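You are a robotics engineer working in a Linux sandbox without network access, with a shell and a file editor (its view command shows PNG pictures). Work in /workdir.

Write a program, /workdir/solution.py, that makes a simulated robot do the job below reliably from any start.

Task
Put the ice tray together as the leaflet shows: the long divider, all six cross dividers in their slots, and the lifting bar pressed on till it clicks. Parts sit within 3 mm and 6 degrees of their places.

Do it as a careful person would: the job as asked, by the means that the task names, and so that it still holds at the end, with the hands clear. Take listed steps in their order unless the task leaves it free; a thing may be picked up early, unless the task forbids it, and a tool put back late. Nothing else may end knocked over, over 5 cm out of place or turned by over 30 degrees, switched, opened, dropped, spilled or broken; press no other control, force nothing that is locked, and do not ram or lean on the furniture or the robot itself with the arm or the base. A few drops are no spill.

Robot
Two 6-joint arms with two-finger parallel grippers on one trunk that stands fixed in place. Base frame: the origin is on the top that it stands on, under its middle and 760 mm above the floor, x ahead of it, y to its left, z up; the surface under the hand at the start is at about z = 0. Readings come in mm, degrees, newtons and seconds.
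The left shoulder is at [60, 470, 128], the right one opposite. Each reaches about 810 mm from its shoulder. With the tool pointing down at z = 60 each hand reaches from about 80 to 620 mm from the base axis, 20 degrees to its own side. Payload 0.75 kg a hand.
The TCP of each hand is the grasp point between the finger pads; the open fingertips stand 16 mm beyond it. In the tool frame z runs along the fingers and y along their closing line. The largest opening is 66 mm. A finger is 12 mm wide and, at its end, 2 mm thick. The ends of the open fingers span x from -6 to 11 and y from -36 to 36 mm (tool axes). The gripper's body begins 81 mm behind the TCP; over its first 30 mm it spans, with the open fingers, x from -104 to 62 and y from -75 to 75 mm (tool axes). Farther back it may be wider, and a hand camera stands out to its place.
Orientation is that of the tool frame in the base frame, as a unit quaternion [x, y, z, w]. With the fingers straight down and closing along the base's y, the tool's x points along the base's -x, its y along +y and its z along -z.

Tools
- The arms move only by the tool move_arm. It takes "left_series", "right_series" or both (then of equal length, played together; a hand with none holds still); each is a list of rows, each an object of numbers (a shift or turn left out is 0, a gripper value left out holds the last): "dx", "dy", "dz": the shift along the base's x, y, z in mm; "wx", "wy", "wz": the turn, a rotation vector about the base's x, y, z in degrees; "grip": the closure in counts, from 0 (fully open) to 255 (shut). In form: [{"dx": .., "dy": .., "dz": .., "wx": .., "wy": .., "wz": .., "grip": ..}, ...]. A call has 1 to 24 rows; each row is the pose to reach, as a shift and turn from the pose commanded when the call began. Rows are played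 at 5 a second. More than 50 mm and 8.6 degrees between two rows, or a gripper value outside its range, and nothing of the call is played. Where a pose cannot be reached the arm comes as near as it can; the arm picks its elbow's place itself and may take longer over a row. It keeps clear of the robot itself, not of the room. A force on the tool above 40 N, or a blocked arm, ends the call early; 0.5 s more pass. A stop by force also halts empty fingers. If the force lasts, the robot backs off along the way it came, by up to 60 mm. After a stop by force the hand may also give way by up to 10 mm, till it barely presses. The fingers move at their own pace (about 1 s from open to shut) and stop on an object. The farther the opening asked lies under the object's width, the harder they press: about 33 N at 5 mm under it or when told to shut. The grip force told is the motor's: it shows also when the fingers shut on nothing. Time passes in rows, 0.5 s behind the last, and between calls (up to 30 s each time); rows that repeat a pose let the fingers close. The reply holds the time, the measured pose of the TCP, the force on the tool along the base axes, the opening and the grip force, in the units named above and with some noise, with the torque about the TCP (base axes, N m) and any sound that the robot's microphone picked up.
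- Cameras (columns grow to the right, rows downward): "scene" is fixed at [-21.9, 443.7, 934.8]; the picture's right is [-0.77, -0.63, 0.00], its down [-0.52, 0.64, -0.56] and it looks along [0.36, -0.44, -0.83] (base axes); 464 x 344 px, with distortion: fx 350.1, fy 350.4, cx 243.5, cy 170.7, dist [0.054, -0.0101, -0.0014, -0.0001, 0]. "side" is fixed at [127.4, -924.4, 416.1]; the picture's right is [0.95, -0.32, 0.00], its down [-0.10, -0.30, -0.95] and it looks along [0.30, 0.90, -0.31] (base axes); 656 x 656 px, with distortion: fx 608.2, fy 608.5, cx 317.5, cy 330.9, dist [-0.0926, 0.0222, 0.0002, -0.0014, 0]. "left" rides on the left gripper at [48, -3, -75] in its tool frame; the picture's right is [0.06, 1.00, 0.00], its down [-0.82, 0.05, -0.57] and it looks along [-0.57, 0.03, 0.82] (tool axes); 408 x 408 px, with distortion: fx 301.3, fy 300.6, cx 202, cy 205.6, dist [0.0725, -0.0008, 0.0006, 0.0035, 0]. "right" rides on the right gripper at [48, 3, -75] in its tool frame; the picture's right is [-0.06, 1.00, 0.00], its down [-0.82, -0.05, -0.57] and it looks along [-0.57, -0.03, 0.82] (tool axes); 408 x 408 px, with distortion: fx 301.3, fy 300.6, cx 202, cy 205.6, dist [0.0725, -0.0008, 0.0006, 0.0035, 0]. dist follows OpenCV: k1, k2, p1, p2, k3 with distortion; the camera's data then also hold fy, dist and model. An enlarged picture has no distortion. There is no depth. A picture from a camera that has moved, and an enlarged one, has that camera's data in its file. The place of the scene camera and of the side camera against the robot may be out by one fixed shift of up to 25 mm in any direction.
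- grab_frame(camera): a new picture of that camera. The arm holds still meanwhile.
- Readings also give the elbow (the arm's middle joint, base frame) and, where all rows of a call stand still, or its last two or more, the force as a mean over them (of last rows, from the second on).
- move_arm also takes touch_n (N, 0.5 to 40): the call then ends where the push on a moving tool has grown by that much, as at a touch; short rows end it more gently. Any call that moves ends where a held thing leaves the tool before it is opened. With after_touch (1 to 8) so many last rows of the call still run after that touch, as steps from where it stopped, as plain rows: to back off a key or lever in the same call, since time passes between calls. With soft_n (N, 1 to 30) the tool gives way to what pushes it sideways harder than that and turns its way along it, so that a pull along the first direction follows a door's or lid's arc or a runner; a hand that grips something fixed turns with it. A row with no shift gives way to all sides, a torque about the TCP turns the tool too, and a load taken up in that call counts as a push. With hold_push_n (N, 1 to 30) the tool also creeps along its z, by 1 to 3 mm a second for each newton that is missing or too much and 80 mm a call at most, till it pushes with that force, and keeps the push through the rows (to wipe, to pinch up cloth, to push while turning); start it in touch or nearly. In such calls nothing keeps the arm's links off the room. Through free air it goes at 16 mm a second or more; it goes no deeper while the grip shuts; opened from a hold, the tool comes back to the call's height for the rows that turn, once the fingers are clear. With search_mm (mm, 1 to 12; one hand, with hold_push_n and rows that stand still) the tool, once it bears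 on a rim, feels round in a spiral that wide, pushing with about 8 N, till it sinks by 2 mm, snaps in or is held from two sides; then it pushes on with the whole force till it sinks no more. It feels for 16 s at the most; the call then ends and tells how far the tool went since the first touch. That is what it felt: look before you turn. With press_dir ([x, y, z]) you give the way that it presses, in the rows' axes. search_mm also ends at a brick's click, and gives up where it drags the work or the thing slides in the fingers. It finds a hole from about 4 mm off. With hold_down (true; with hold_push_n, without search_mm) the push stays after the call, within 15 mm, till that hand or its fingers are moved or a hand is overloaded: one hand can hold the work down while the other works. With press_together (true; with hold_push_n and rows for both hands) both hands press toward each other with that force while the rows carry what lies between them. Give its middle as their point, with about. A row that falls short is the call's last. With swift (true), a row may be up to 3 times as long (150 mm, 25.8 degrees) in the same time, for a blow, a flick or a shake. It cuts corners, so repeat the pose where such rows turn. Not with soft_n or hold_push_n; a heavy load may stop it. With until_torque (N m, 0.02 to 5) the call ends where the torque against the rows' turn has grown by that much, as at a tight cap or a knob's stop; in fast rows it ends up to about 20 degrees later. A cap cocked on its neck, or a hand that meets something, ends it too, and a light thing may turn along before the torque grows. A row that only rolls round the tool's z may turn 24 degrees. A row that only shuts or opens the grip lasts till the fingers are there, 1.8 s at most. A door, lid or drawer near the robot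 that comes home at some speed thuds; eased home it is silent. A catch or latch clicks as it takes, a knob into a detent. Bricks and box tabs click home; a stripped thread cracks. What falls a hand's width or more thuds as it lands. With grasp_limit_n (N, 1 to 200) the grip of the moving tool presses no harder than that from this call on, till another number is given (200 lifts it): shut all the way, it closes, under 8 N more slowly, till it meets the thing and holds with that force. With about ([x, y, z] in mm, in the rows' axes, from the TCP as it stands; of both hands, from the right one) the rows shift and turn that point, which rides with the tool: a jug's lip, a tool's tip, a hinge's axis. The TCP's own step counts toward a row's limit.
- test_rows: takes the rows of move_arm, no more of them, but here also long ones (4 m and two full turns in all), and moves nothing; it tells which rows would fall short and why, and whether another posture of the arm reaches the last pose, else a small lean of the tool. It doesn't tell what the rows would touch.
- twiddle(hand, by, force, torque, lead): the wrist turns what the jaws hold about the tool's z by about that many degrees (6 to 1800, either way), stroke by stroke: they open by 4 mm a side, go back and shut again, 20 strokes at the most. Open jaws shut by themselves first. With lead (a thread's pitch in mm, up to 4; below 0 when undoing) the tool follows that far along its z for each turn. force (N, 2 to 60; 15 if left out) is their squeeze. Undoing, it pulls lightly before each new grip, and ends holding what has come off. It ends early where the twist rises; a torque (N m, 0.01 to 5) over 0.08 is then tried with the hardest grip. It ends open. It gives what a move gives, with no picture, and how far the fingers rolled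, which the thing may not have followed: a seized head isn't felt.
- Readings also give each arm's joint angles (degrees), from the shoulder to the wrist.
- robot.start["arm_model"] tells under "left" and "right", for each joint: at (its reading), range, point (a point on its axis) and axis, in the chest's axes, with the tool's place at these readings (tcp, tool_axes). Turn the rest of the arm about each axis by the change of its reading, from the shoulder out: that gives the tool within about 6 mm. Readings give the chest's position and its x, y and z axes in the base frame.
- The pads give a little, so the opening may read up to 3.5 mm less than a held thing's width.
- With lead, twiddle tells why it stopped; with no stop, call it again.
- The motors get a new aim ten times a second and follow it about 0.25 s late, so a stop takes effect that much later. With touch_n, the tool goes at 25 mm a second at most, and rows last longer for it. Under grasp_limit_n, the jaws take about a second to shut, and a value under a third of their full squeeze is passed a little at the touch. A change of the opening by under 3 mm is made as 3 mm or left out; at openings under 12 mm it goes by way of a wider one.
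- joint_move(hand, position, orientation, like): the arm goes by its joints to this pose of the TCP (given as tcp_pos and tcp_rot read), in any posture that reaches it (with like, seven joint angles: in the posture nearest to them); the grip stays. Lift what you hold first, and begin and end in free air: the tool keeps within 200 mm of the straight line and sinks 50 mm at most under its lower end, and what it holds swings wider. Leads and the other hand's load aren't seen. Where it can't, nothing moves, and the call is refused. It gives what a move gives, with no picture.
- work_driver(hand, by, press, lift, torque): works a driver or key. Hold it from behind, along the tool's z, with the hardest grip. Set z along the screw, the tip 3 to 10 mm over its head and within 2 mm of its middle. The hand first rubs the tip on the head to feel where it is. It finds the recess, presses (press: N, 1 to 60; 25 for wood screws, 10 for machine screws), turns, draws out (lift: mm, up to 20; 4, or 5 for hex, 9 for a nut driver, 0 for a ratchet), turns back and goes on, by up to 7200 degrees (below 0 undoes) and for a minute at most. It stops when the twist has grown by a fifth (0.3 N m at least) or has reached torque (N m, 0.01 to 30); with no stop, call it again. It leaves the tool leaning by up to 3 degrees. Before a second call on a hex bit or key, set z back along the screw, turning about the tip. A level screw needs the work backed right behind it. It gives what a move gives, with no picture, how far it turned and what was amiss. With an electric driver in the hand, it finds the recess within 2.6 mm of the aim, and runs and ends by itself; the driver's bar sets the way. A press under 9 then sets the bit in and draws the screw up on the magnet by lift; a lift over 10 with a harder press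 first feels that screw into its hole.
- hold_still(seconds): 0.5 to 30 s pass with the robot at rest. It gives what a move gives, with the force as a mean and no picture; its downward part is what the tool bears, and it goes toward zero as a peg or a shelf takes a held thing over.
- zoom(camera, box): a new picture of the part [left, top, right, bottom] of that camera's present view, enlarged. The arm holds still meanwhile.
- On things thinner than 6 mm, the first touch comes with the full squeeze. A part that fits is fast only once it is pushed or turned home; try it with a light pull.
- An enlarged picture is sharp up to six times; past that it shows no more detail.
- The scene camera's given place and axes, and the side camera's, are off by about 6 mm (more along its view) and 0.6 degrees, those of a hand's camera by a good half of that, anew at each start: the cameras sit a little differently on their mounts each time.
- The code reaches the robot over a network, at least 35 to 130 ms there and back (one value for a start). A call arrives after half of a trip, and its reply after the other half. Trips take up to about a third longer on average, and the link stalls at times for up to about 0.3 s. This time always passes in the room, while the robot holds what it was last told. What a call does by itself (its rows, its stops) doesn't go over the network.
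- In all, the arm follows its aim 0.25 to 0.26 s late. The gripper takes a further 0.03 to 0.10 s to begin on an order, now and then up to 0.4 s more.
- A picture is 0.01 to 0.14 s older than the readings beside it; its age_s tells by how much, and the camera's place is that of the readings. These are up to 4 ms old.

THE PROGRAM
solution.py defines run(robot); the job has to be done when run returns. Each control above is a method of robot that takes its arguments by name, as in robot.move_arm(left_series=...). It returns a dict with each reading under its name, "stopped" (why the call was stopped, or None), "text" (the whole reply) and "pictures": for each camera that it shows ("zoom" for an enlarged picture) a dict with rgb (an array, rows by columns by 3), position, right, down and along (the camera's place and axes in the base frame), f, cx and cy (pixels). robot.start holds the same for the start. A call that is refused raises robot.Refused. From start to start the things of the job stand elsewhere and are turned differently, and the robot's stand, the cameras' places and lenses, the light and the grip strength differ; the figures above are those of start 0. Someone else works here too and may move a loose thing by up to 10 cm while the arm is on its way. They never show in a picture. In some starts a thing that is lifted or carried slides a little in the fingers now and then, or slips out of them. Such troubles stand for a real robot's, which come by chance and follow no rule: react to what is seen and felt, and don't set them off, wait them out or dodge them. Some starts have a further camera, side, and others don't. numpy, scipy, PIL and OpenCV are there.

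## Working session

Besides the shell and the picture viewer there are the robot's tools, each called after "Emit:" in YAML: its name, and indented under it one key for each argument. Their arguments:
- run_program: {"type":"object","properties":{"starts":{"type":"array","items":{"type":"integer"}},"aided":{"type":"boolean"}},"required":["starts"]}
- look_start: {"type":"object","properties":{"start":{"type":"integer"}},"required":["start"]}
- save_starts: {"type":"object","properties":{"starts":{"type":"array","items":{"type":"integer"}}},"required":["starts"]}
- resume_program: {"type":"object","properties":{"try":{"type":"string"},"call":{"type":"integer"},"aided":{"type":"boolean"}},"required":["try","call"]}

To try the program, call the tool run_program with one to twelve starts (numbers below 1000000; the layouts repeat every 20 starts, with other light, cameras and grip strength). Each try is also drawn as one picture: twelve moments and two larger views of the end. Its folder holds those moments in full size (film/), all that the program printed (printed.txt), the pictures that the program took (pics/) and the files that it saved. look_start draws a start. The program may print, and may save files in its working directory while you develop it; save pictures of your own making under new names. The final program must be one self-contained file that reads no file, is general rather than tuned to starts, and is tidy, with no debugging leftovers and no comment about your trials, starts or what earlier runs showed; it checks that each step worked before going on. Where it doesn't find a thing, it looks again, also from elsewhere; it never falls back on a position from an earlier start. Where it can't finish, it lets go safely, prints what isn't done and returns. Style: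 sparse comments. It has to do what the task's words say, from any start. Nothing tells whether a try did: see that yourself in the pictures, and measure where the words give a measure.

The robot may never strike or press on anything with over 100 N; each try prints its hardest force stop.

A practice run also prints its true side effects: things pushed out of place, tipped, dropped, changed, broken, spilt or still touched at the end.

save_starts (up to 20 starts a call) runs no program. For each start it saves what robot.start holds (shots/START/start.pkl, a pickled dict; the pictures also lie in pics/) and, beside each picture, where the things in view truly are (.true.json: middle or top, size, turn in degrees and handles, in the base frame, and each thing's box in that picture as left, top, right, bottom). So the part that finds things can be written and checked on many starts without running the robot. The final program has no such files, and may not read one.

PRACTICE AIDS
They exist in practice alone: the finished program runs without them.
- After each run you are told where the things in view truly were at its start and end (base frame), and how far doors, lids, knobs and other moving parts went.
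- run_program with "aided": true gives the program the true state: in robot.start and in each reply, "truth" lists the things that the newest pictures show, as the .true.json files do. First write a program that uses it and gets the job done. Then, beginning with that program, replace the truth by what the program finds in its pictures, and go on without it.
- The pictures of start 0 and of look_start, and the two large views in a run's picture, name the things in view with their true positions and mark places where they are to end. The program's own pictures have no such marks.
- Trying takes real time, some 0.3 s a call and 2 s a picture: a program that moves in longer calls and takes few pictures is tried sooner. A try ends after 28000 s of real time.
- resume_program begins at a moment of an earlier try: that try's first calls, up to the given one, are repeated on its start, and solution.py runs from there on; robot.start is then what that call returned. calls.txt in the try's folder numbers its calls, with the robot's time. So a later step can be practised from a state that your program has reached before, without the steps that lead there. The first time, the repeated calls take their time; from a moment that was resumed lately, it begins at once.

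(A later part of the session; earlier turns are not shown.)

```bash
cd /workdir; cat src/c_vision.py
```

```text
# ---------------------------------------------------------------- pictures

class Node:
    """A frame that rides on its parent and may carry a shape."""
    depth_error = 0.0  # how much more than usual one picture may misjudge its distance

    def __init__(self, T=np.eye(4), parent=None, shape=None, name=""):
        self.T, self.parent, self.shape, self.name = np.array(T), parent, shape, name

    def world(self):
        return self.T if self.parent is None else self.parent.world() @ self.T

    def rides_on(self, node):
        return self is node or (self.parent is not None and self.parent.rides_on(node))

    def attach(self, parent):
        T = self.world()
        self.parent, self.T = parent, T if parent is None else inv(parent.world()) @ T

    def motion(self, frame):
        """How a nudge moves this node, as a twist of the given frame."""
        return adjoint(inv(frame) @ self.world())

    def nudge(self, step):
        self.T = self.T @ twist(step)


def ramp(x, a, b):
    return np.clip((x - a) / (b - a), 0, 1)


def sample(image, uv):
    """Bilinear look-up at an array of pixel positions with shape (n, m, 2)."""
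    uv = uv.astype(np.float32)
    return cv2.remap(image, uv[..., 0], uv[..., 1], cv2.INTER_LINEAR, borderMode=cv2.BORDER_REPLICATE)


def camera_pose(picture):
    u, _, vt = np.linalg.svd(np.array([picture[k] for k in ("right", "down", "along")], float).T)
    return pose(picture["position"], u @ vt)


class View:
    """An undistorted picture with its colour classes and edge maps."""
    BINS = 12

    def __init__(self, picture, camera):
        self.camera, self.rgb = camera, np.asarray(picture["rgb"])
        self.f, self.centre = picture["f"], np.array([picture["cx"], picture["cy"]]) - 0.5
        self.size = np.array(self.rgb.shape[1::-1])
        image = self.rgb.astype(np.float32)
        self.log = np.log(cv2.GaussianBlur(image, (0, 0), 0.7) + 15)
        r, g, b = cv2.split(np.log(cv2.GaussianBlur(image, (0, 0), 1.0) + 8))
        warm, cool = r - g, b - g
        blue = ramp(cool, -0.08, -0.01) * ramp(cool - warm, -0.04, 0.06)
        hue = (np.exp(warm) - 1) / np.maximum(np.exp(warm) - np.exp(cool), 1e-3)
        red = ramp(warm, 0.25, 0.4) * ramp(hue, 0.64, 0.76)
        wood = ramp(warm, 0.05, 0.14) * ramp(-cool, 0.1, 0.2) * (1 - red)
        lit = ramp(np.maximum(np.maximum(r, g), b), 3.7, 4.1)
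        green = ramp(-warm, 0.0, 0.08) * (1 - blue)
        pale = (1 - green) * (1 - blue) * (1 - red) * (1 - 0.8 * ramp(warm - cool, 0.5, 0.7)) * lit
        self.colours = [pale, blue, red, wood, np.ones_like(lit)]
        self.near = [cv2.dilate(c, np.ones((5, 5), np.uint8)) for c in self.colours]
        self.near[RED] *= cv2.dilate(1 - red, np.ones((5, 5), np.uint8))
        self.clear, self._distances = np.ones(lit.shape, np.uint8), {}

    def eye(self):
        return self.camera.world()[:3, 3]

    def project(self, points):
        P = apply(inv(self.camera.world()), points)
        return P[..., :2] / np.maximum(P[..., 2:], 1.0) * self.f + self.centre, P[..., 2]

    def shows(self, uv, depth, margin=3):
        ij = np.clip(uv + 0.5, 0, self.size - 1).astype(int)
        inside = np.all((uv >= margin) & (uv < self.size - 1 - margin), axis=-1) & (depth > 15)
        return inside & (self.clear[ij[..., 1], ij[..., 0]] > 0)

    def blank(self, points):
        """Leaves out what lies within the outline of these points."""
        uv, depth = self.project(points)
        if depth.min() > 5:
            cv2.fillConvexPoly(self.clear, cv2.convexHull(uv.round().astype(np.int32)), 0)
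            self._distances = {}

    def distances(self, colour):
        """Per direction, the distance to the nearest edge that borders on this colour."""
        if colour not in self._distances:
            smooth = cv2.GaussianBlur(self.log, (0, 0), 0.7)
            gx, gy = cv2.Sobel(smooth, -1, 1, 0) / 8, cv2.Sobel(smooth, -1, 0, 1) / 8
            xx, xy, yy = (gx * gx).sum(2), (gx * gy).sum(2), (gy * gy).sum(2)
            angle, size = 0.5 * np.arctan2(2 * xy, xx - yy), np.sqrt(xx + yy)
            grid = np.dstack(np.meshgrid(np.arange(self.size[0]), np.arange(self.size[1])))
            step = np.dstack([np.cos(angle), np.sin(angle)])
            ridge = (size >= sample(size, grid + step)) & (size >= sample(size, grid - step))
            ridge &= (size > max(0.03, 3 * np.median(size))) & (self.near[colour] > 0.4) & (self.clear > 0)
            maps = []
            for k in range(self.BINS):
                own = ridge & (np.abs(wrap(angle - k * np.pi / self.BINS, np.pi)) < 0.27)
                maps.append(np.minimum(cv2.distanceTransform((~own).astype(np.uint8), cv2.DIST_L2, 3), 99))
            self._distances[colour] = np.array(maps)
        return self._distances[colour]

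    def rectangles(self, image, patch, area, masks, count=3):
        """The likeliest level patches (length, width, height) of a map within area, as poses on the table."""
        pitch, (x0, x1, y0, y1), (*size, height) = 4.0, area, patch
        xs, ys = (np.arange(a - 160, b + 160, pitch) for a, b in ((x0, x1), (y0, y1)))
        points = np.dstack(np.meshgrid(xs, ys, [height], indexing="ij"))
        uv, depth = self.project(points)
        seen = self.shows(uv, depth)
        seen[seen] = ~hidden(self.eye(), 1.3 * points[seen] - 0.3 * self.eye(), masks)
        plan = (sample(image, uv) * 2 - 1) * seen
        reach = int(np.hypot(*size) / 2 / pitch) + 5
        grid = np.dstack(np.mgrid[-reach:reach + 1, -reach:reach + 1]) * pitch
        yaws, scores = np.arange(0, 180, 5), []
        for yaw in yaws:
            out = (np.abs(grid @ rot(Z * yaw)[:2, :2]) - np.array(size) / 2).max(2)
            inside, ring = out < 0, (out > 2) & (out < 16)
            kernel = inside / inside.sum() - 0.8 * ring / ring.sum()
            scores.append(cv2.filter2D(plan.astype(np.float32), -1, kernel, borderType=cv2.BORDER_CONSTANT))
        scores = np.array(scores) * ((xs >= x0) & (xs <= x1))[:, None] * ((ys >= y0) & (ys <= y1))
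        found = []
        for _ in range(count):
            k, i, j = np.unravel_index(scores.argmax(), scores.shape)
            if scores[k, i, j] < 0.3:
                break
            found.append(flat(xs[i], ys[j], yaws[k]))
            near = np.hypot(*np.meshgrid(xs - xs[i], ys - ys[j], indexing="ij")) < 25
            scores[(np.abs(wrap(yaws - yaws[k], 180)) < 25)[:, None, None] & near] = 0
        return found


def clearance(points, bodies):
    """About how far these points keep from the solids of the bodies."""
    gaps = [np.inf]
    for body in bodies:
        planes = body.shape.solids
        gaps.append((planes[..., :3] @ apply(inv(body.world()), points).T + planes[..., 3:]).max(1).min())
    return min(gaps)


def hidden(eye, points, bodies):
    """Which points lie behind a solid of these bodies."""
    result = np.zeros(len(points), bool)
    for body in bodies if len(points) else ():
        back, planes = inv(body.world()), body.shape.solids
        c, P = apply(back, eye).astype(np.float32), apply(back, points).astype(np.float32)
        start = planes[..., :3] @ c + planes[..., 3] + 0.08
        rate = ((P - c) @ planes[..., :3].reshape(-1, 3).T).reshape(len(P), -1, 6)
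        t = -start / np.where(np.abs(rate) < 1e-6, np.float32(1e-6), rate)
        enter = np.maximum(np.where(rate < 0, t, 0).max(2), 0)
        leave = np.minimum(np.where(rate >= 0, t, 1).min(2), 1)
        result |= (enter < leave).any(1)
    return result


class Sight:
    """The edge and face points of one body that one view should show."""

    def __init__(self, view, body, scene, count=300):
        self.view, self.body = view, body
        shape, T, eye = body.shape, body.world(), view.eye()
        edges = shape.edges[shape.owner]
        tangent = unit(edges[:, 3:6] - edges[:, :3])
        side = unit(np.cross(tangent, shape.points - apply(inv(T), eye))) * np.sign(edges[:, 6:7])
        P = shape.points + side * np.abs(edges[:, 6:7])
        uv, depth = view.project(apply(T, P))
        step = norm(view.project(apply(T, P + 0.1 * tangent))[0] - uv, axis=1) * 10
        keep = np.flatnonzero(view.shows(uv, depth) & ((side * edges[:, 7:10]).sum(1) >= edges[:, 10])
                              & (step * shape.span > 0.7) & (step * depth > 0.25 * view.f))
        keep = keep[::max(1, len(keep) // (3 * count))]
        keep = keep[~hidden(eye, apply(T, P[keep]), scene)]
        if len(keep) > count:
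            keep = keep[np.linspace(0, len(keep) - 1, count).astype(int)]
        self.P, self.tangent, self.colour = P[keep], tangent[keep], edges[keep, 11].astype(int)
        self.extent = np.clip(shape.span[keep], 1.5, 4.5).sum()
        facing = (unit(apply(inv(T), eye) - shape.skin[:, :3]) * shape.skin[:, 4:]).sum(1) > 0.25
        skin = shape.skin[facing & view.shows(*view.project(apply(T, shape.skin[:, :3])))]
        self.skin = skin[~hidden(eye, apply(T, skin[:, :3]), scene)]

    def pixels(self):
        T = self.body.world()
        uv = self.view.project(apply(T, self.P))[0]
        d = unit(self.view.project(apply(T, self.P + 0.1 * self.tangent))[0] - uv)
        return uv, np.c_[-d[:, 1], d[:, 0]]

    def jacobian(self, node, P):
        """Pixel shift of body points per mm and degree of the node's own axes."""
        C, T, W = self.view.camera.world(), node.world(), apply(self.body.world(), P)
        Q = apply(inv(C), W)
        D = np.zeros((len(W), 2, 3))
        D[:, 0, 0] = D[:, 1, 1] = 1
        D[:, :, 2] = -Q[:, :2] / Q[:, 2:]
        D = D * (self.view.f / Q[:, 2])[:, None, None] @ C[:3, :3].T
        return np.dstack([D @ T[:3, :3], RAD * np.cross((W - T[:3, 3])[:, None], D) @ T[:3, :3]])

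    def peaks(self, reach):
        """Offsets and weights of the picture's edges along each point's normal."""
        uv, normal = self.pixels()
        offsets = np.arange(-reach - 1, reach + 1.1, 0.5)
        line = uv[:, None] + offsets[None, :, None] * normal[:, None]
        side = np.c_[normal[:, 1], -normal[:, 0]][:, None] * 1.2
        profile = sum(sample(self.view.log, line + k * side) for k in (-1, 0, 1)) / 3
        size = norm(profile[:, 2:] - profile[:, :-2], axis=2)
        a, b, c = size[:, :-2], size[:, 1:-1], size[:, 2:]
        at = offsets[2:-2] + 0.25 * (a - c) / np.minimum(a - 2 * b + c, -1e-9)
        weight = np.where((b >= a) & (b > c) & (b > 0.02), b * b / (b * b + 0.06 ** 2), 0)
        line = line[:, 2:-2]
        for colour in np.unique(self.colour):
            own = self.colour == colour
            least = 0.05 if colour == RED else 0.25
            weight[own] *= least + (1 - least) * sample(self.view.near[colour], line[own])
        return np.clip(at, -reach - 1, reach + 1), weight * self.view.shows(line, np.array(99), 1)

    def borne_out(self):
        """For each expected edge point, how well the picture has an edge there."""
        at, weight = self.peaks(2)
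        return (ramp(weight, 0.1, 0.4) * ramp(-np.abs(at), -1.6, -0.7)).max(1)

    def filled(self):
        """For each expected face point, how well the picture has its colour there."""
        uv = self.view.project(apply(self.body.world(), self.skin[:, :3]))[0]
        return sample(self.view.colours[int(self.skin[0, 3])], uv[None])[0] if len(uv) else np.zeros(0)


class Fit:
    """Moves a node till the edges of the bodies on it lie on those of the pictures."""

    def __init__(self, views, node, bodies, scene, spread):
        self.views, self.node, self.bodies, self.scene = views, node, bodies, scene
        self.prior, self.spread, self.firmness = node.T.copy(), spread, np.linalg.inv(spread)
        self.information, self.pull = np.zeros((6, 6)), np.zeros(6)

    def sights(self, count):
        found = [Sight(view, body, self.scene, count) for view in self.views for body in self.bodies]
        return [s for s in found if len(s.P) >= 4]

    def offset(self):
        return untwist(inv(self.prior) @ self.node.T)

    def search(self, seed, rounds=8, draws=1000):
        """Narrows a cloud of guesses down on the best match, from far off."""
        random, spread = np.random.default_rng(seed), self.spread
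        for turn in range(rounds):
            if turn % 3 == 0:
                sights = self.sights(max(50, 240 // len(self.bodies)))
            if not sights:
                break
            steps = random.standard_normal((draws, 6)) @ np.linalg.cholesky(spread).T
            steps[0] = 0
            score, total, widest = np.zeros(draws), 0, 0
            for s in sights:
                uv, normal = s.pixels()
                moves = self.moves(s, s.P, steps)
                width = np.clip(0.4 * np.median((moves[:100] * normal).sum(2).std(0)), 1.2, 12)
                ij = np.clip(uv + moves + 0.5, 0, s.view.size - 1).astype(int)
                bins = np.round(np.arctan2(normal[:, 1], normal[:, 0]) / np.pi * View.BINS).astype(int) % View.BINS
                for colour in np.unique(s.colour):
                    own = s.colour == colour
                    d = s.view.distances(colour)[bins[own], ij[:, own, 1], ij[:, own, 0]]
                    score += (1 / (1 + (d / width) ** 2)).sum(1)
                if len(s.skin) > 3:
                    P = s.skin[::1 + len(s.skin) // 60, :3]
                    at = s.view.project(apply(s.body.world(), P))[0] + self.moves(s, P, steps)
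                    score += sample(s.view.colours[int(s.skin[0, 3])], at).mean(1) * 0.5 * len(uv)
                total, widest = total + len(uv), max(widest, width)
            away = self.offset() + steps
            score = score / total - 0.004 * (away @ self.firmness * away).sum(1)
            best = steps[np.argsort(-score)[:draws // 25]]
            weights = np.linspace(1, 0.1, len(best)) ** 2
            spread = 1.3 * np.cov(best.T, aweights=weights) + 0.08 * spread
            self.node.nudge(np.average(best, 0, weights))
            if widest < 1.3 and turn:
                break

    def moves(self, sight, P, steps):
        return (steps @ sight.jacobian(self.node, P).reshape(-1, 6).T).reshape(len(steps), -1, 2)

    def refine(self, widths=(3, 2, 2, 1.3, 1, 0.8, 0.7, 0.7)):
        """Pulls the edges home; returns how well the pictures bear the bodies out, from 0 to 1."""
        for turn, width in enumerate(widths):
            if turn % 4 == 0:
                sights = self.sights(max(120, 400 // len(self.bodies)))
            H, g = np.zeros((6, 6)), np.zeros(6)
            # neighbouring points share their errors, so many count for less than their number
            share = min(0.5, 70 / max(1, sum(len(s.P) for s in sights)))
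            for s in sights:
                at, weight = s.peaks(int(2.5 * width + 1))
                weight = weight * np.exp(-0.5 * (at / width) ** 2)
                total = weight.sum(1)
                residual = (weight * at).sum(1) / np.maximum(total, 1e-9)
                w = total / (total + 0.25) * share / (0.5 * width) ** 2
                J = (s.jacobian(self.node, s.P) * s.pixels()[1][:, :, None]).sum(1)
                H, g = H + J.T @ (J * w[:, None]), g + J.T @ (w * residual)
            step = np.linalg.solve(H + self.firmness, g - self.firmness @ self.offset())
            self.node.nudge(step)
            self.information, self.pull = H, g - H @ step
        if not sights:
            return 0.0
        edges = np.concatenate([s.borne_out() for s in sights])
        faces = np.concatenate([s.filled() for s in sights])
        filled = ramp(faces.mean(), 0.2, 0.7) if len(faces) > 8 else 1
        return edges.mean() * (1 + filled) / 2 * ramp(sum(s.extent for s in sights) / len(self.views), 15, 60)
```

```bash
cd /workdir; cat src/e_arm.py
```

```text
# ---------------------------------------------------------------- arms

JOINTS = [0, 1, 3, 4, 5, 6]
KEYS = ("dx", "dy", "dz", "wx", "wy", "wz")


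class Trouble(Exception):
    pass


class Chain(Node):
    """An arm's joints; as a node it stands at the tool, and a nudge changes the joints' offsets."""

    def __init__(self, model, chest):
        super().__init__()
        self.home = np.array(model["at"])[JOINTS]
        self.limits = np.array(model["range"])[JOINTS]
        self.points = np.array(model["point"])[JOINTS] + chest
        self.axes = unit(np.array(model["axis"])[JOINTS])
        u, _, vt = np.linalg.svd(np.array(model["tool_axes"]).T)
        self.rest = pose(np.array(model["tcp"]) + chest, u @ vt)
        self.q, self.offsets = self.home.copy(), np.zeros(6)

    def links(self, q):
        """The tool's pose, and a point and the axis of each joint."""
        R, p, points, axes = np.eye(3), np.zeros(3), [], []
        for point, axis, angle in zip(self.points, self.axes, q - self.home):
            points.append(R @ point + p)
            axes.append(R @ axis)
            R = R @ rot(axis * angle)
            p = points[-1] - R @ point
        return pose(p, R) @ self.rest, np.array(points), np.array(axes)

    def forward(self, q):
        return self.links(q)[0]

    def jacobian(self, q):
        T, points, axes = self.links(q)
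        return T, np.vstack([np.cross(axes, T[:3, 3] - points).T * RAD, axes.T])

    def solve(self, T, q):
        q = np.array(q, float)
        for _ in range(40):
            now, J = self.jacobian(q)
            error = np.r_[T[:3, 3] - now[:3, 3], rotvec(T[:3, :3] @ now[:3, :3].T)]
            if np.abs(error).max() < 0.01:
                return q
            step = np.linalg.solve(J.T @ J + 1e-4 * np.eye(6), J.T @ error)
            q += step * min(1.0, 25 / np.abs(step).max())
        return None

    def reach(self, T, margin=5.0):
        """The readings at which the tool truly has this pose, elbow up; None if they are out of range."""
        wrist = apply(T @ inv(self.rest), self.points[4]) - self.points[0]
        turn = wrap(heading(wrist) - heading(self.points[4] - self.points[0]))
        q = np.array([self.home[0] + turn * self.axes[0, 2], 0, 90, 0, 80, 0])
        q[5] = heading(self.forward(q)[:3, :3].T @ T[:3, 0]) * np.sign(self.axes[5] @ self.rest[:3, 2])
        q = self.solve(T, q)
        if q is None or norm(wrist[:2]) < 130:
            return None
        q = wrap(q - self.offsets)
        return q if self.allows(q, margin) else None

    def allows(self, q, margin):
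        inside = np.all(q >= self.limits[:, 0] + margin) and np.all(q <= self.limits[:, 1] - margin)
        return inside and min(q[2], q[4]) > 8 + margin

    def motion(self, frame):
        T, J = self.jacobian(self.q + self.offsets)
        return adjoint(inv(frame) @ pose(T[:3, 3])) @ J

    def nudge(self, step):
        self.offsets = self.offsets + step
        self.T = self.forward(self.q + self.offsets)


class Arm:
    """Moves by the joints, each commanded past its goal by what its friction holds back."""
    LAG = np.array([[-0.17, -1.8, -0.9, -0.15, -0.25, -0.2], [0.17, -0.3, 0.0, 0.15, 0.3, 0.2]])
    STILL = np.array([0.07, 0.1, 0.15, 0.2, 0.2, 0.25])

    def __init__(self, robot, side, belief):
        self.robot, self.side, self.belief = robot, side, belief
        self.tool = Chain(robot.start["arm_model"][side], np.array(robot.start["chest position"]))
        self.jaws = Node(parent=self.tool)
        self.fingers = [Node(parent=self.jaws, shape=finger_shape(k)) for k in (1, -1)]
        self.bodies = self.fingers + [Node(parent=self.tool, shape=palm_shape())]
        self.read(robot.start)
        self.lens = robot.start["pictures"][side]
        self.camera = Node(inv(self.tool.T) @ camera_pose(self.lens), self.tool)
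        self.command, self.in_step, self.lags, self.heard = self.tool.q.copy(), False, [], ""
        belief.scene += self.bodies
        belief.reset(self.tool, [1.3, 1.0, 1.3, 2.5, 2.5, 3.0])
        belief.reset(self.camera, [3, 3, 3, 0.35, 0.35, 0.35])

    def read(self, reply):
        side, tool = self.side, self.tool
        T = pose(reply[side + "_tcp_pos"], Rotation.from_quat(reply[side + "_tcp_rot"]).as_matrix())
        told = np.array(reply[side + "_joint angles"])[JOINTS]
        q = tool.solve(T, told)
        q = told if q is None or np.abs(q - told).max() > 1 else q
        travel = np.abs(q - tool.q).max()
        tool.q = q
        tool.nudge(0)
        if travel > 0.4:
            self.belief.doubt(tool, [min(0.25, 0.03 + 0.005 * travel)] * 6)
        self.reply, self.gap, self.force = reply, reply[side + "_finger_gap"], np.array(reply[side + "_contact_force"])
        for finger, k in zip(self.fingers, (1, -1)):
            finger.T = pose(Y * k * self.gap / 2)

    def lag(self, q):
        """Command minus reading for each joint near q, when it has run down and when it has run up."""
        total, weight = 0.02 * self.LAG, np.full((2, 6), 0.02)
        for age, (at, way, lag) in enumerate(self.lags[::-1]):
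            w = np.array([way < 0, way > 0]) * np.exp(-0.5 * (norm((at - q)[1:3]) / 12) ** 2) * 0.97 ** age
            total, weight = total + w * lag, weight + w
        return total / weight

    def play(self, commands, grip=None):
        """Runs through these joint commands."""
        path = [self.command]
        for q in commands:
            step = untwist(inv(self.tool.forward(path[-1])) @ self.tool.forward(q))
            path += list(np.linspace(path[-1], q, 2 + int(max(norm(step[:3]) / 45, norm(step[3:]) / 7.8)))[1:])
        for k in range(1, len(path), 24):
            start, rows = self.tool.forward(self.command), []
            for T in map(self.tool.forward, path[k:k + 24]):
                step = np.r_[T[:3, 3] - start[:3, 3], rotvec(T[:3, :3] @ start[:3, :3].T)]
                rows.append(dict(zip(KEYS, map(float, step)), **({} if grip is None else {"grip": grip})))
            self.command = path[k:k + 24][-1]
            self.check(self.robot.move_arm(**{self.side + "_series": rows}))

    def check(self, reply):
        self.read(reply)
        self.in_step &= not reply["stopped"]
        self.heard += str(reply.get("heard", ""))
        if reply["stopped"]:
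            self.command = self.tool.q + self.lag(self.tool.q).mean(0)
            raise Trouble(f"the {self.side} arm was stopped ({reply['stopped']})")

    def resume(self):
        """In free air: makes the command known again after a stop."""
        if not self.in_step:
            T, self.in_step = self.tool.forward(self.command), True
            self.check(self.robot.joint_move(hand=self.side, position=T[:3, 3].tolist(),
                                             orientation=Rotation.from_matrix(T[:3, :3]).as_quat().tolist(),
                                             like=np.insert(self.command, 2, 0).tolist()))

    def line(self, goal, speed):
        """Readings along a straight way of the tool, eased at both ends."""
        tool, start = self.tool, self.tool.q
        first, last = tool.forward(start)[:3, 3], tool.forward(goal)[:3, 3]
        poses = [tool.forward(q) for q in np.linspace(start, goal, 9)]
        turn = 8 * max(norm(untwist(inv(a) @ b)[3:]) for a, b in zip(poses, poses[1:]))
        count = 1 + int(max(norm(last - first) / (0.2 * speed), turn / 7.5))
        times = np.arange(count + 1) / count
        if count > 3:
            times = np.r_[0, 0.35 / count, times[1:-1], 1 - 0.35 / count, 1]
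        plain = start + np.outer(times, goal - start)
        path = [tool.solve(pose(first + (last - first) * t, tool.forward(q)[:3, :3]), q) for t, q in zip(times, plain)]
        return np.array(path) if all(q is not None and tool.allows(q, 1.0) for q in path) else plain

    def follow(self, path, free=True):
        path = np.array(path)
        moving = np.ptp(path, axis=0) > self.STILL
        path[:, ~moving] = path[0, ~moving]
        ways = np.sign(np.diff(path, axis=0))
        lags = np.array([self.lag(q) for q in path])
        commands = path + lags.mean(1) + np.vstack([ways[:1], ways]) * (lags[:, 1] - lags[:, 0]) / 2
        self.play(commands)
        if free and norm(self.tool.forward(self.tool.q)[:3, 3] - self.tool.forward(path[-1])[:3, 3]) > 30:
            self.command, self.in_step = self.tool.q + self.lag(self.tool.q).mean(0), False
            raise Trouble(f"the {self.side} arm fell short")
        if free and norm(self.force) > 24:
            raise Trouble(f"the {self.side} hand met something")
        if free and self.in_step and norm(self.force) < 15:
            way = ways[-1]
            origin = np.where(way > 0, path.min(0), path.max(0))
            moved = (self.tool.q - origin) * way > 2 * self.STILL
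            stuck = ~moved & ((path[-1] - origin) * way > 4 * self.STILL)
            self.lags.append((self.tool.q, way * (moved | stuck), self.command - self.tool.q + 0.3 * way * stuck))

    def angles(self, T):
        q = self.tool.reach(T, 2.0)
        if q is None:
            raise Trouble(f"the {self.side} arm cannot reach its next pose")
        return q

    def go(self, T, speed=160.0, free=True):
        self.follow(self.line(self.angles(T), speed), free)

    def retreat(self, T):
        """Draws back to T, or up by the shoulder where T is out of reach."""
        q = self.tool.reach(T, 2.0)
        self.follow(self.line(self.tool.q - [0, 12, 0, 0, 0, 0] if q is None else q, 60), free=False)

    def wiggle(self, first, last, radius, turns):
        """Circles on its way from one pose to another, so that an edge finds its slot."""
        path = [self.tool.q]
        for t in np.linspace(0, 1, 6 * turns + 1)[1:]:
            offset = rot(Z * 360 * turns * t) @ X * radius * min(1, 5 * t, 5 * (1 - t))
            path.append(self.angles(pose(offset) @ first @ twist(t * untwist(inv(first) @ last))))
        self.follow(path, free=False)

    def settle(self, T, tolerance=1.2, rounds=5):
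        """Goes to T in free air and corrects by the readings."""
        for _ in range(rounds):
            self.go(T, 60)
            error = self.tool.T[:3, 3] - T[:3, 3]
            if norm(error * [1, 1, 0.5]) < tolerance and norm(untwist(inv(T) @ self.tool.T)[3:]) < 0.8:
                break

    def feel(self):
        """Rocks the joints a little to learn their friction here."""
        q = self.tool.q
        if not any(norm((at - q)[1:3]) < 10 and way[1] < 0 and way[2] for at, way, _ in self.lags):
            for k in (1, 0):
                self.follow(self.line(q + k * np.array([1, -3, -2.5, 1.5, 2, 1.5]), 60))

    def open(self, width):
        self.play([self.command], grip=int(np.clip(round((66.1 - width) / 0.26), 0, 255)))

    def shut(self, width):
        """Grips a thing of this width."""
        self.play([self.command], grip=255)
        self.play([self.command] * 2)
        log("gap", self.gap, width, self.reply[self.side + "_grip_force"])
        if not max(1.0, width - 3.5) < self.gap < width + 2.5:
            raise Trouble(f"the {self.side} hand did not get the grip it meant")

    def look(self, points=None):
        """A picture from the hand's camera, enlarged on these points."""
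        height, width = self.lens["rgb"].shape[:2]
        box = [0, 0, width, height]
        if points is not None:
            P = apply(inv(self.camera.world()), points)
            uv = P[:, :2] / np.maximum(P[:, 2:], 1) * self.lens["f"] + [self.lens["cx"], self.lens["cy"]]
            side = int(np.clip(np.ptp(uv, axis=0).max() * 1.1 + 14, 80, min(width, height)))
            corner = np.clip((uv.min(0) + uv.max(0) - side) / 2, 0, [width - side, height - side]).astype(int)
            box = [int(v) for v in (*corner, *(corner + side))]
        reply = self.robot.zoom(camera=self.side, box=box)
        self.heard += str(reply.get("heard", ""))
        return View(reply["pictures"]["zoom"], self.camera)

    def viewpoint(self, target, distance, azimuth, slope, off=18):
        """The tool's pose for looking at target along this azimuth, slope degrees from straight down."""
        R = rot(Z * azimuth) @ rot(Y * (off - slope)) @ DOWN
        back = rot(Z * azimuth) @ rot(-Y * slope) @ Z
        return pose(np.asarray(target) + distance * back - R @ self.camera.T[:3, 3], R)
```

```bash
cd /workdir; awk '/INJECT shove rack/{f=1} f{print} /> locate cross divider 5/{c++; if(c==2) exit}' runs/029_start69/log.txt | cut -c1-190 | head -60
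```

```text
[265 379.0] INJECT shove rack [-59.2 -40.6   4.5]
[265 379.0] > pick cross divider 5
[265 379.0] grasp (-5.8, 'left', 0, False, array([-16. ,   0. ,  41.7])) (-5.2, 'left', 0, False, array([16. , -0. , 41.7])) (-3.3, 'left', 3, False, array([-22.4,   0. ,  41.7]))
[268 386.6] m184 L rack     q=0.25 d=[ 1.1 -3.6 -0.4 -1.1 -0.2 -1.9] s=[2.7 2.4 2.1 0.3 0.4 0.5] t=0.8
[268 386.6] m185 L rack     Wq=0.61 d=[ -1.8 -56.4   0.3  -0.6   0.1  -4.4] s=[2.7 2.4 2.1 0.3 0.4 0.5] t=1.3
[268 386.6] m186 L cross di q=0.24 d=[-0.4  0.2 -1.9  1.7 -0.1 -0.4] s=[1.5 0.6 0.6 3.  0.3 0.3] t=0.2
[268 386.6] m187 L cross di Wq=0.25 d=[-0.7  0.4 -8.   1.6  1.2 -0.5] s=[1.5 0.6 0.6 3.  0.3 0.3] t=0.3
[274 395.9] m188 L rack     q=0.85 d=[-0.5 -4.2 -0.6 -0.5  0.3 -0. ] s=[1.1 1.2 1.  0.3 0.2 0.3] t=0.7
[274 395.9] m189 L cross di q=0.27 d=[ 1.  -0.2 -1.6 -0.1 -0.2  0.1] s=[1.5 0.4 0.4 3.  0.2 0.3] t=0.4
[274 395.9] m190 L cross di Wq=0.28 d=[ 1.3 -0.3 -2.6 -0.2 -0.4  0.1] s=[1.5 0.4 0.4 3.  0.2 0.3] t=0.6
[277 399.6] m191 L rack     q=0.89 d=[-0.2 -1.1  0.2  0.3 -0.3 -0.1] s=[0.7 0.7 0.5 0.2 0.1 0.2] t=0.4
[277 399.6] m192 L cross di q=0.28 d=[-0.1 -0.   0.1  0.8  0.1 -0. ] s=[1.5 0.4 0.3 3.  0.1 0.3] t=0.4
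[277 399.6] m193 L cross di Wq=0.26 d=[ 2.1  0.  -0.6  1.  -2.  -0.2] s=[1.5 0.4 0.3 3.  0.1 0.3] t=0.6
[280 404.7] at grasp [-1.9  2.   0.2 -0.  -0.1  0.6]
[282 406.6] gap 0.0 3.0 25.3
[282 406.6] TROUBLE the left hand did not get the grip it meant
[282 406.6] > withdraw
[286 415.4] > recover cross divider 5 
[287 415.4] m194 L tray     q=0.89 d=[ 3.2 -4.6  0.6 -0.5 -0.5 -0.3] s=[4.5 3.3 3.6 0.5 0.4 0.6] t=0.8
[287 415.4] > find rack 
[290 421.6] m195 L rack     q=0.88 d=[ 2.3 -0.5 -1.3  0.1  0.5  1.2] s=[7.9 7.5 2.1 0.3 0.4 3. ] t=0.4
[290 421.6] > locate cross divider 5
[293 424.4] m196 L rack     q=0.91 d=[ 0.1 -0.7 -0.2 -0.4  0.2  0.1] s=[1.4 1.4 1.3 0.3 0.3 0.3] t=0.4
[295 430.7] m197 L rack     q=0.87 d=[ 2.4  0.6 -0.8 -0.  -0.1 -0. ] s=[2.8 3.2 2.  0.5 0.3 0.4] t=0.8
[298 438.6] m198 L rack     q=0.86 d=[-1.1  1.2  0.3 -0.1  0.5 -0.2] s=[3.7 3.  2.6 0.4 0.6 0.5] t=0.8
[298 438.6] m199 F cross di q=0.51 d=[ 1.7 -0.9  0.8  0.7  0.1 -0.1] s=[4.  0.7 4.  3.  5.  1. ] t=0.9
[298 438.6] m200 F cross di q=0.49 d=[ 2.4 -0.7 -5.5 -0.4  1.   0.1] s=[4.  0.7 4.  3.  5.  1. ] t=0.7
[298 438.6] m201 F cross di q=0.45 d=[  3.4   1.  -24.2   2.8  -0.4  -0.1] s=[4.  0.7 4.  3.  5.  1. ] t=0.7
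[298 438.6] m202 F cross di q=0.51 d=[-0.1 -0.  -0.3 -0.1  0.2  0. ] s=[5. 2. 3. 5. 2. 2.] t=0.6
[298 438.6] m203 F cross di q=0.39 d=[-12.6   2.    0.4   2.5  -0.3  -0. ] s=[5. 2. 3. 5. 2. 2.] t=0.7
[298 438.6] m204 F cross di q=0.47 d=[13.7  0.3  0.1  0.4  0.1 -0. ] s=[5. 2. 3. 5. 2. 2.] t=0.6
[298 438.6] m205 F cross di q=0.51 d=[-0.1 -0.  -0.3 -0.1  0.2  0. ] s=[5. 2. 3. 5. 2. 2.] t=0.6
[298 438.6] inspect [0.7, 0.65, 0.68, 0.62, 0.67, 0.7, 0.62] (array([256.1, 305.3,  10.7]), array([-0. ,  0.1, 10. ]))
[300 450.0] m206 L rack     q=0.91 d=[-0.1  3.  -1.9  0.2  0.4  0.1] s=[2.6 2.8 1.9 0.4 0.4 0.4] t=0.3
[303 457.0] m207 L rack     q=0.84 d=[-0.7 -0.3 -0.3 -0.4 -0.1  0.1] s=[2.8 2.6 2.1 0.4 0.5 0.5] t=0.9
[303 457.0] m208 F cross di q=0.03 d=[ 0.7  1.4 -3.5 -0.4 -2.4  0.2] s=[ 6.  7.  7. 10.  8.  3.] t=0.8
[303 457.0] m209 F cross di q=0.02 d=[ 0.9 -3.7 -0.6 -7.7  1.4 -2.6] s=[ 6.  7.  7. 10.  8.  3.] t=0.7
[303 457.0] m210 F cross di q=0.03 d=[-0.4  1.6  1.9  4.6 -1.1  0.8] s=[ 6.  7.  7. 10.  8.  3.] t=0.7
[303 457.0] m211 F cross di q=0.03 d=[-2.3 -0.1 -0.3  2.2  0.9 -1. ] s=[ 6.  7.  7. 10.  8.  3.] t=0.6
[303 457.0] m212 F cross di q=0.01 d=[ 0.6 -0.1  0.7  2.2 -2.   0.5] s=[ 6.  7.  7. 10.  8.  3.] t=0.7
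[303 457.0] inspect [-0.43, -0.27, 0.04, 0.03, 0.02] (array([343.7, 135.8,   5.2]), array([-8.7, -2.5,  4.2]))
[306 470.4] m213 L rack     q=0.95 d=[ 0.2  0.2  0.5  0.2 -0.   0.1] s=[3.3 3.3 2.5 0.6 0.5 0.6] t=0.4
[308 475.5] m214 L rack     q=0.98 d=[-1.  -0.5  1.9 -0.1  0.2 -0.4] s=[2.7 2.5 2.3 0.4 0.4 0.4] t=0.3
[308 475.5] m215 F cross di q=0.03 d=[-0.1  3.2 -0.3  3.7 -0.3 -0. ] s=[ 6.  7.  7. 10.  8.  3.] t=0.8
[308 475.5] m216 F cross di q=0.03 d=[ 2.2 -0.5  0.4 -1.9 -2.  -1.5] s=[ 6.  7.  7. 10.  8.  3.] t=0.5
[308 475.5] m217 F cross di q=0.02 d=[ 0.2 -1.8  0.4 -8.1  1.   0.7] s=[ 6.  7.  7. 10.  8.  3.] t=0.7
[308 475.5] m218 F cross di q=0.03 d=[ 1.  -1.  -0.8 -1.8 -1.1  0.1] s=[ 6.  7.  7. 10.  8.  3.] t=0.7
[308 475.5] m219 F cross di q=0.03 d=[ 2.7 -0.9 -1.5 -1.2 -2.5  2.4] s=[ 6.  7.  7. 10.  8.  3.] t=0.7
[308 475.5] inspect [-0.43, -0.12, -0.17, 0.07, -0.27] (array([324.2, 122.6,  23.3]), array([ 3.4,  8.9, -3.1]))
[311 484.3] m220 L rack     q=0.87 d=[ 0.  -2.3 -0.1 -0.2  0.1  0.1] s=[3.2 2.7 2.  0.3 0.4 0.4] t=0.4
[313 489.4] m221 L rack     q=0.92 d=[-2.4  1.6 -1.8  0.7  0.6  0.3] s=[2.6 3.  1.9 0.4 0.3 0.4] t=0.3
[316 496.0] m222 L rack     q=0.89 d=[-0.4 -1.   1.1 -0.5 -0.1 -0.1] s=[2.4 2.5 2.1 0.4 0.4 0.4] t=0.4
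[316 496.0] m223 F cross di q=-0.00 d=[ 2.  -0.3 -1.3  0.6  0.9  2.5] s=[ 6.  7.  7. 10.  8.  3.] t=0.8
[316 496.0] m224 F cross di q=-0.00 d=[-1.7  3.   0.5  8.3  2.2  0. ] s=[ 6.  7.  7. 10.  8.  3.] t=0.8
[316 496.0] m225 F cross di q=0.00 d=[ 1.8 -0.9 -1.2 -1.1 -1.3 -0.3] s=[ 6.  7.  7. 10.  8.  3.] t=0.7
[316 496.0] m226 F cross di q=0.00 d=[ 2.3  0.4  0.9  1.8 -1.2 -1.1] s=[ 6.  7.  7. 10.  8.  3.] t=0.6
[316 496.0] m227 F cross di q=0.00 d=[ 4.3 -3.2 -1.  -2.7 -3.4  0.9] s=[ 6.  7.  7. 10.  8.  3.] t=0.6
[316 496.0] inspect [-0.45, 0.0, 0.0, 0.0, 0.0] (array([431.5, 236.9,   6.5]), array([-5.2, -7.9,  3.2]))
[318 502.6] m228 L rack     q=0.83 d=[-0.3 -0.5  0.5 -0.2 -0.2  0. ] s=[2.3 2.2 1.6 0.4 0.4 0.4] t=0.6
[321 509.8] m229 L rack     q=0.85 d=[ 0.2  1.2 -0.   0.3  0.1  0.2] s=[2.6 3.  2.  0.5 0.3 0.4] t=0.7
```

```bash
cd /workdir; cat t7.py; cat dev.py; cat t9.py; cat t11.py; python3 t7.py 029_start69 199; grep -n 'inspect' runs/029_start69/log.txt | head -20
```

```text
import sys
exec(open('dev.py').read())
folder='runs/'+sys.argv[1]; D={d['n']:d for d in dump(folder)}
ims=[]
for n in map(int,sys.argv[2:]):
    d=D[n]; b,view,node,bodies=replay(folder,d)
    node.T=d['found']
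    for call,T in d['views']:
        v=zoomview(folder,call,T); im=draw(v,bodies,b.scene+[x for x in bodies if x not in b.scene],k=2)
        c=(v.project(apply(node.T,[[0,0,18]]))[0][0]*2).astype(int); c=np.clip(c,255,816-255)
        im=im[c[1]-255:c[1]+255,c[0]-255:c[0]+255].copy()
        cv2.putText(im,f"m{n} {d['name']} {d['q']:.2f}",(5,20),0,0.6,(0,255,255),2); ims.append(im)
grid(ims,3)
import json,glob,time,pickle
def log(*a): pass
for _f in sorted(glob.glob('/workdir/src/[a-y]_*.py')): exec(compile(open(_f).read(),_f,'exec'))
np.set_printoptions(precision=1,suppress=True,linewidth=200)
class Fake:
    def __init__(s,n): s.start=pickle.load(open(f'/workdir/shots/{n}/start.pkl','rb'))
def things(n):
    out={}
    for f in glob.glob(f'/workdir/shots/{n}/pics/*.true.json'):
        for t in json.load(open(f))['things']:
            out.setdefault(t['name'],{})[tuple(t['centre'])]=t
    return {k:list(v.values()) for k,v in out.items()}
def loadpic(f):
    p=json.load(open(f[:-4]+'.json')); p['rgb']=cv2.imread(f)[...,::-1].copy(); return p
def draw(view,bodies,scene=(),k=2,gamma=0.7):
    im=(255*(view.rgb[...,::-1]/255.)**gamma).astype(np.uint8)
    im=cv2.resize(im,None,fx=k,fy=k,interpolation=cv2.INTER_CUBIC)
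    for b in bodies:
        s=Sight(view,b,scene,900)
        if len(s.P)<1: continue
        for p,o in zip(s.pixels()[0],s.borne_out()>.5): cv2.circle(im,tuple(((p+.5)*k-.5).round().astype(int)),1,(0,255,0) if o else (255,0,255),-1)
    return im
def grid(ims,n,f='/tmp/m.png'):
    h=max(i.shape[0] for i in ims); w=max(i.shape[1] for i in ims)
    W=np.zeros((h*((len(ims)+n-1)//n),w*n,3),np.uint8)
    for i,im in enumerate(ims): W[(i//n)*h:(i//n)*h+im.shape[0],(i%n)*w:(i%n)*w+im.shape[1]]=im
    cv2.imwrite(f,W)
_shapes={}
def shape_of(kind):
    if kind not in _shapes: _shapes[kind]=globals()[kind[0]+'_shape'](*kind[1])
    return _shapes[kind]
def replay(folder,d):
    """-> belief, view, node, bodies"""
    view=View(loadpic(sorted(glob.glob(folder+'/pics/*_zoom.png'),key=lambda f:int(f.split('/')[-1].split('_')[0]))[d['call']]),Node(d['camera']))
    node=Node(d['node'],name=d['name']); b=Belief(); bodies=[]
    for kind,T,rides,own in d['scene']:
        n=Node(inv(d['node'])@T,node,shape_of(kind)) if rides else Node(T,None,shape_of(kind))
        b.scene.append(n)
        if own: bodies.append(n)
    k=b.block(node); b.covariance[k,k]=d['spread']
    return b,view,node,bodies
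def zoomview(folder,call,T):
    return View(loadpic(sorted(glob.glob(folder+'/pics/*_zoom.png'),key=lambda f:int(f.split('/')[-1].split('_')[0]))[call]),Node(T))
def dump(folder): return pickle.load(open(folder+'/dump.pkl','rb'))
import sys
exec(open('dev.py').read())
class Sc(Scene):
    def __init__(s): s.belief=Belief()
def rebuild(folder,d):
    sc=Sc(); real=Scene(Fake(0))
    kinds={'tray':real.tray,'rack':real.rack,'board':real.board,'long':real.long,'bar':real.bar,'cross':real.crosses[0]}
    import copy
    part=None
    for kind,T,rides,own in d['scene']:
        if kind[0] in kinds:
            n=copy.copy(kinds[kind[0]]); n.parent=None; n.T=T
            if own: part=n; continue
            setattr(sc,kind[0],n)
        else: n=Node(T,None,shape_of(kind))
        sc.belief.scene.append(n)
    views=[zoomview(folder,c,T) for c,T in d['views']]
    return sc,part,views
exec(open('t9.py').read())
import sys
def prep(folder,d):
    sc,part,views=rebuild(folder,d)
    cam=views[-1].camera.T
    F=sorted([b for b in sc.belief.scene if len(b.shape.edges)==8],key=lambda f:norm(f.T[:3,3]-cam[:3,3]))[:2]
    for v in views:
        if part.colour==PALE:
            for k,(l,w) in enumerate([(123,49.6),(51,121.8)]*2):
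                v.blank(corners(sc.tray.world()@flat(0,0,90*k),(-l,w-5,0),(l,w+3,38)))
        for f in F: v.blank(apply(v.camera.T@inv(cam)@f.T,f.shape.points))
    return sc,part,views
def per_view(sc,part,views,T,sig=(1.5,1.5,1.5,.5,.5,.5)):
    out=[]
    for v in views:
        part.T=T
        out.append(Fit([v],part,[part],sc.obstacles(part)+[part],np.diag(np.square(sig))).refine((2,1.5,1,.7)))
    return np.array(out)
if __name__=='__main__':
  for run in sys.argv[1:]:
    folder='runs/'+run; D=dump(folder)
    groups={}
    logs=open(folder+'/log.txt').read()
    for d in D:
        if f"m{d['n']:03d} F" in logs: groups.setdefault((d['name'],tuple(v[0] for v in d['views'])),[]).append(d)
    for (name,vs),G in list(groups.items())[:22]:
        sc,part,views=prep(folder,G[0])
        R=[]
        for d in G:
            pen=0.35*ramp(-sc.leeway(part,apply(d['found'],part.shape.points[::5])),2.5,5)
            if d['q']>0.25: R.append((per_view(sc,part,views,d['found']),pen,d))
        if not R: continue
        q,pen,d=max(R,key=lambda r:r[0].sum()/3-r[1])
        print(run[-7:],f"m{d['n']:03d}",name[:9],f"old {max(r[2]['q']-r[1] for r in R):.2f} new {q.sum()/3-pen:.2f}",(q*100).round().astype(int),f"pen {pen:.2f}",d['found'][:3,3].round(),(d['found'][:3,2]*10).round(),flush=True)
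25:[ 21  33.0] inspect [0.09, 0.55, 0.2, 0.88, 0.32, 0.19, 0.71, 0.7, 0.19] (array([ 293.2, -323.3,   20.6]), array([ 9. ,  0.8, -4.3]))
294:[298 438.6] inspect [0.7, 0.65, 0.68, 0.62, 0.67, 0.7, 0.62] (array([256.1, 305.3,  10.7]), array([-0. ,  0.1, 10. ]))
302:[303 457.0] inspect [-0.43, -0.27, 0.04, 0.03, 0.02] (array([343.7, 135.8,   5.2]), array([-8.7, -2.5,  4.2]))
310:[308 475.5] inspect [-0.43, -0.12, -0.17, 0.07, -0.27] (array([324.2, 122.6,  23.3]), array([ 3.4,  8.9, -3.1]))
319:[316 496.0] inspect [-0.45, 0.0, 0.0, 0.0, 0.0] (array([431.5, 236.9,   6.5]), array([-5.2, -7.9,  3.2]))
327:[321 509.8] inspect [-0.45, 0.0, 0.0, 0.0, 0.0] (array([427. , 211.5,   6.3]), array([-3.2,  8.8,  3.4]))
336:[329 531.8] inspect [-0.45, 0.02, 0.01, 0.01, 0.0] (array([332.8, 117.7,   5. ]), array([9.4, 2.7, 2.2]))
344:[334 549.7] inspect [-0.44, 0.04, 0.01, 0.02, 0.06] (array([375.5, 164.5,  23.7]), array([-2.4, -9. , -3.7]))
353:[341 567.2] inspect [-0.42, 0.04, 0.06, 0.04, 0.07] (array([381.1, -19.9,  19. ]), array([-9.5, -2.4, -2. ]))
361:[345 581.2] inspect [-0.35, 0.05, 0.05, -0.38, 0.08] (array([377.4, 335.9,  22.1]), array([-8.9,  2.6, -3.7]))
374:[352 600.1] inspect [0.31, 0.68, 0.65, 0.69, 0.68, 0.66, 0.68, 0.71, 0.69] (array([236.1, -39.9,  40.3]), array([ 4.4, -8.9, -1.5]))
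386:[356 618.7] inspect [0.36, 0.58, 0.68, 0.69, 0.65, 0.7, 0.74, 0.71, 0.73] (array([222.8, -37.2,   8.8]), array([-3.7,  7.6,  5.3]))
399:[364 645.3] inspect [0.46, 0.48, 0.5, 0.43, 0.59, 0.58, 0.63, 0.57, 0.59] (array([244.6, -87.5,  30.2]), array([-4.1,  9.1, -0. ]))
411:[369 661.7] inspect [0.21, 0.49, 0.58, 0.56, 0.49, 0.58, 0.53, 0.63, 0.59] (array([204.4,  -1.2,  34.1]), array([ 3.8, -8. , -4.7]))
420:[377 686.4] inspect [-0.45, 0.01, 0.05, 0.04, 0.05] (array([ 383.1, -142.4,    7.5]), array([-8.8,  2.4,  4.1]))
428:[382 705.3] inspect [-0.45, 0.0, 0.01, 0.01, 0.01] (array([ 367.5, -126.2,   27. ]), array([ 2.4, -8.7, -4.3]))
453:[400 746.5] inspect [0.29, 0.7, 0.62, 0.68, 0.71, 0.66, 0.7, 0.72, 0.71] (array([245.7, -86.7,  33.7]), array([-4.3,  8.9,  1.5]))
465:[405 764.3] inspect [0.28, 0.56, 0.65, 0.7, 0.66, 0.66, 0.69, 0.72, 0.66] (array([205.1,  -1. ,  32.8]), array([ 4.4, -8.9, -0.9]))
478:[412 786.8] inspect [0.34, 0.67, 0.65, 0.71, 0.67, 0.61, 0.7, 0.72, 0.68] (array([192.2,  -5.4,  29.2]), array([ 3.5, -7.5, -5.6]))
492:[424 821.3] inspect [-0.12, 0.54, 0.54, 0.6, 0.53, 0.57, 0.6, 0.6, 0.57] (array([232. , -41.2,  37.6]), array([ 8.9,  4.4, -1.3]))
```

View /tmp/m.png

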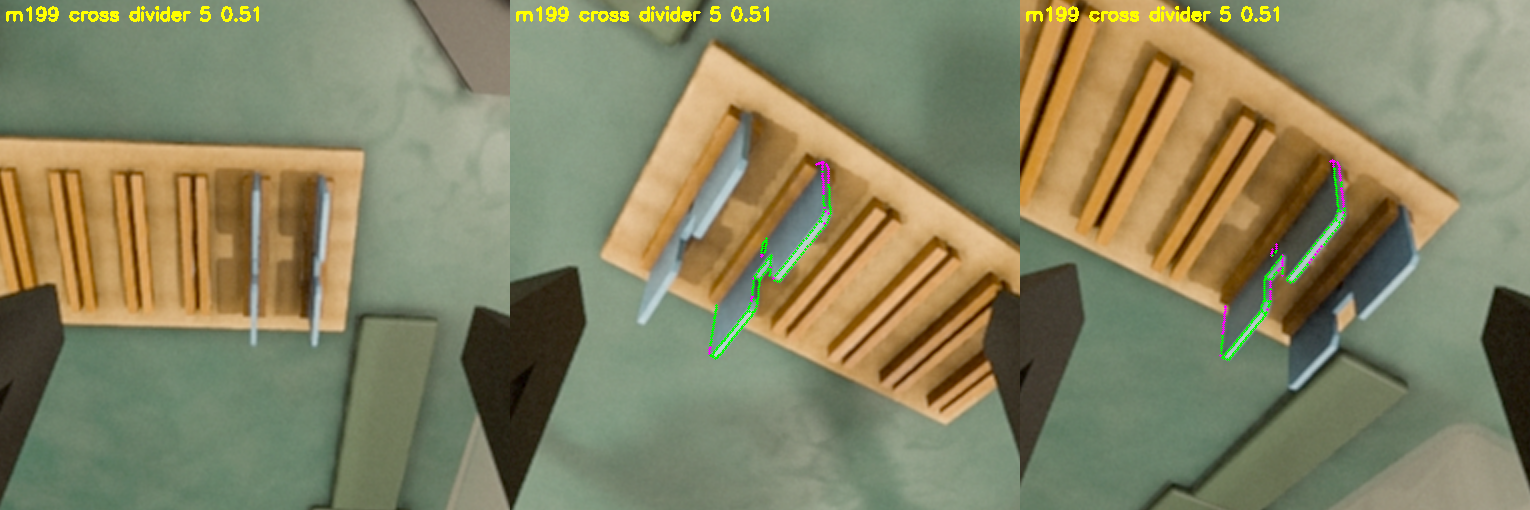

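```bash
cd /workdir; sed -n '363,386p' runs/029_start69/log.txt | cut -c1-150
```

```text
[350 594.5] m266 R tray     q=0.86 d=[ 2.5  0.6 -1.8  0.  -0.2 -0.1] s=[2.8 2.7 3.2 0.4 0.4 0.4] t=0.6
[352 600.1] m267 R tray     q=0.90 d=[-2.   1.2  0.1 -0.1  0.   0.1] s=[2.8 2.6 2.6 0.4 0.4 0.4] t=0.6
[352 600.1] m268 F cross di q=0.71 d=[-13.7   2.1  -5.1  11.4 -13.7  -2.3] s=[ 6.  7.  7. 10.  8.  3.] t=0.8
[352 600.1] m269 F cross di q=0.56 d=[-13.   19.2  -4.3   4.8  -1.6   0.8] s=[ 6.  7.  7. 10.  8.  3.] t=0.7
[352 600.1] m270 F cross di q=0.58 d=[-15.4 -11.6  22.8  -1.3  -1.1   1.9] s=[ 6.  7.  7. 10.  8.  3.] t=0.7
[352 600.1] m271 F cross di q=0.62 d=[-17.7   9.4 -17.5 -11.8   1.6  -3.2] s=[ 6.  7.  7. 10.  8.  3.] t=0.7
[352 600.1] m272 F cross di q=0.63 d=[-15.7 -13.   11.3  26.8  -1.9   1.8] s=[ 6.  7.  7. 10.  8.  3.] t=0.7
[352 600.1] m273 F cross di q=0.66 d=[ 3.3 -1.3 -0.4  0.3  0.   1.1] s=[5. 2. 3. 5. 2. 2.] t=0.8
[352 600.1] m274 F cross di q=0.66 d=[-11.8   1.7   0.6  -0.3  -0.4  -0. ] s=[5. 2. 3. 5. 2. 2.] t=0.7
[352 600.1] m275 F cross di q=0.67 d=[13.4  1.6  0.5  0.2 -0.6  1.4] s=[5. 2. 3. 5. 2. 2.] t=1.0
[352 600.1] m276 F cross di q=0.68 d=[ 0.4  0.4  0.1  0.3  0.  -0.2] s=[5. 2. 3. 5. 2. 2.] t=0.7
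[352 600.1] inspect [0.31, 0.68, 0.65, 0.69, 0.68, 0.66, 0.68, 0.71, 0.69] (array([236.1, -39.9,  40.3]), array([ 4.4, -8.9, -1.5]))
[354 612.9] m277 R tray     q=0.87 d=[ 1.2 -0.6 -0.3 -0.3 -0.1  0. ] s=[2.6 3.1 3.2 0.4 0.4 0.4] t=0.8
[356 618.7] m278 R tray     q=0.89 d=[-1.3  1.   1.  -0.   0.1 -0.2] s=[2.7 2.6 2.6 0.4 0.4 0.4] t=0.6
[356 618.7] m279 F cross di q=0.68 d=[ 12.9  13.1   1.2 -14.9  -0.8  -5. ] s=[ 6.  7.  7. 10.  8.  3.] t=1.2
[356 618.7] m280 F cross di q=0.56 d=[ 9.2  6.6  8.5 -8.8 -7.1  2.9] s=[ 6.  7.  7. 10.  8.  3.] t=1.0
[356 618.7] m281 F cross di q=0.65 d=[ 7.6  1.5 10.2 12.8  3.8 -2.3] s=[ 6.  7.  7. 10.  8.  3.] t=1.0
[356 618.7] m282 F cross di q=0.65 d=[ 8.9  6.7 -2.5 11.5  0.2  6.2] s=[ 6.  7.  7. 10.  8.  3.] t=0.8
[356 618.7] m283 F cross di q=0.62 d=[ 13.1 -17.1  -4.8  11.2   4.    0.9] s=[ 6.  7.  7. 10.  8.  3.] t=1.1
[356 618.7] m284 F cross di q=0.63 d=[-1.2 -1.7  2.   0.1  4.1  3.1] s=[5. 2. 3. 5. 2. 2.] t=0.7
[356 618.7] m285 F cross di q=0.73 d=[-0.1 -0.  -0.1 -0.1  0.3  0.8] s=[5. 2. 3. 5. 2. 2.] t=0.6
[356 618.7] m286 F cross di q=0.68 d=[-0.1  0.1 -0.  -0.1 -0.  -0. ] s=[5. 2. 3. 5. 2. 2.] t=0.7
[356 618.7] m287 F cross di q=0.73 d=[-0.3 -0.   0.  -0.8  0.2  0.6] s=[5. 2. 3. 5. 2. 2.] t=0.8
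[356 618.7] inspect [0.36, 0.58, 0.68, 0.69, 0.65, 0.7, 0.74, 0.71, 0.73] (array([222.8, -37.2,   8.8]), array([-3.7,  7.6,  5.3]))
```

```bash
cd /workdir; python3 t7.py 029_start69 276 285
```

```text
(no output)
```

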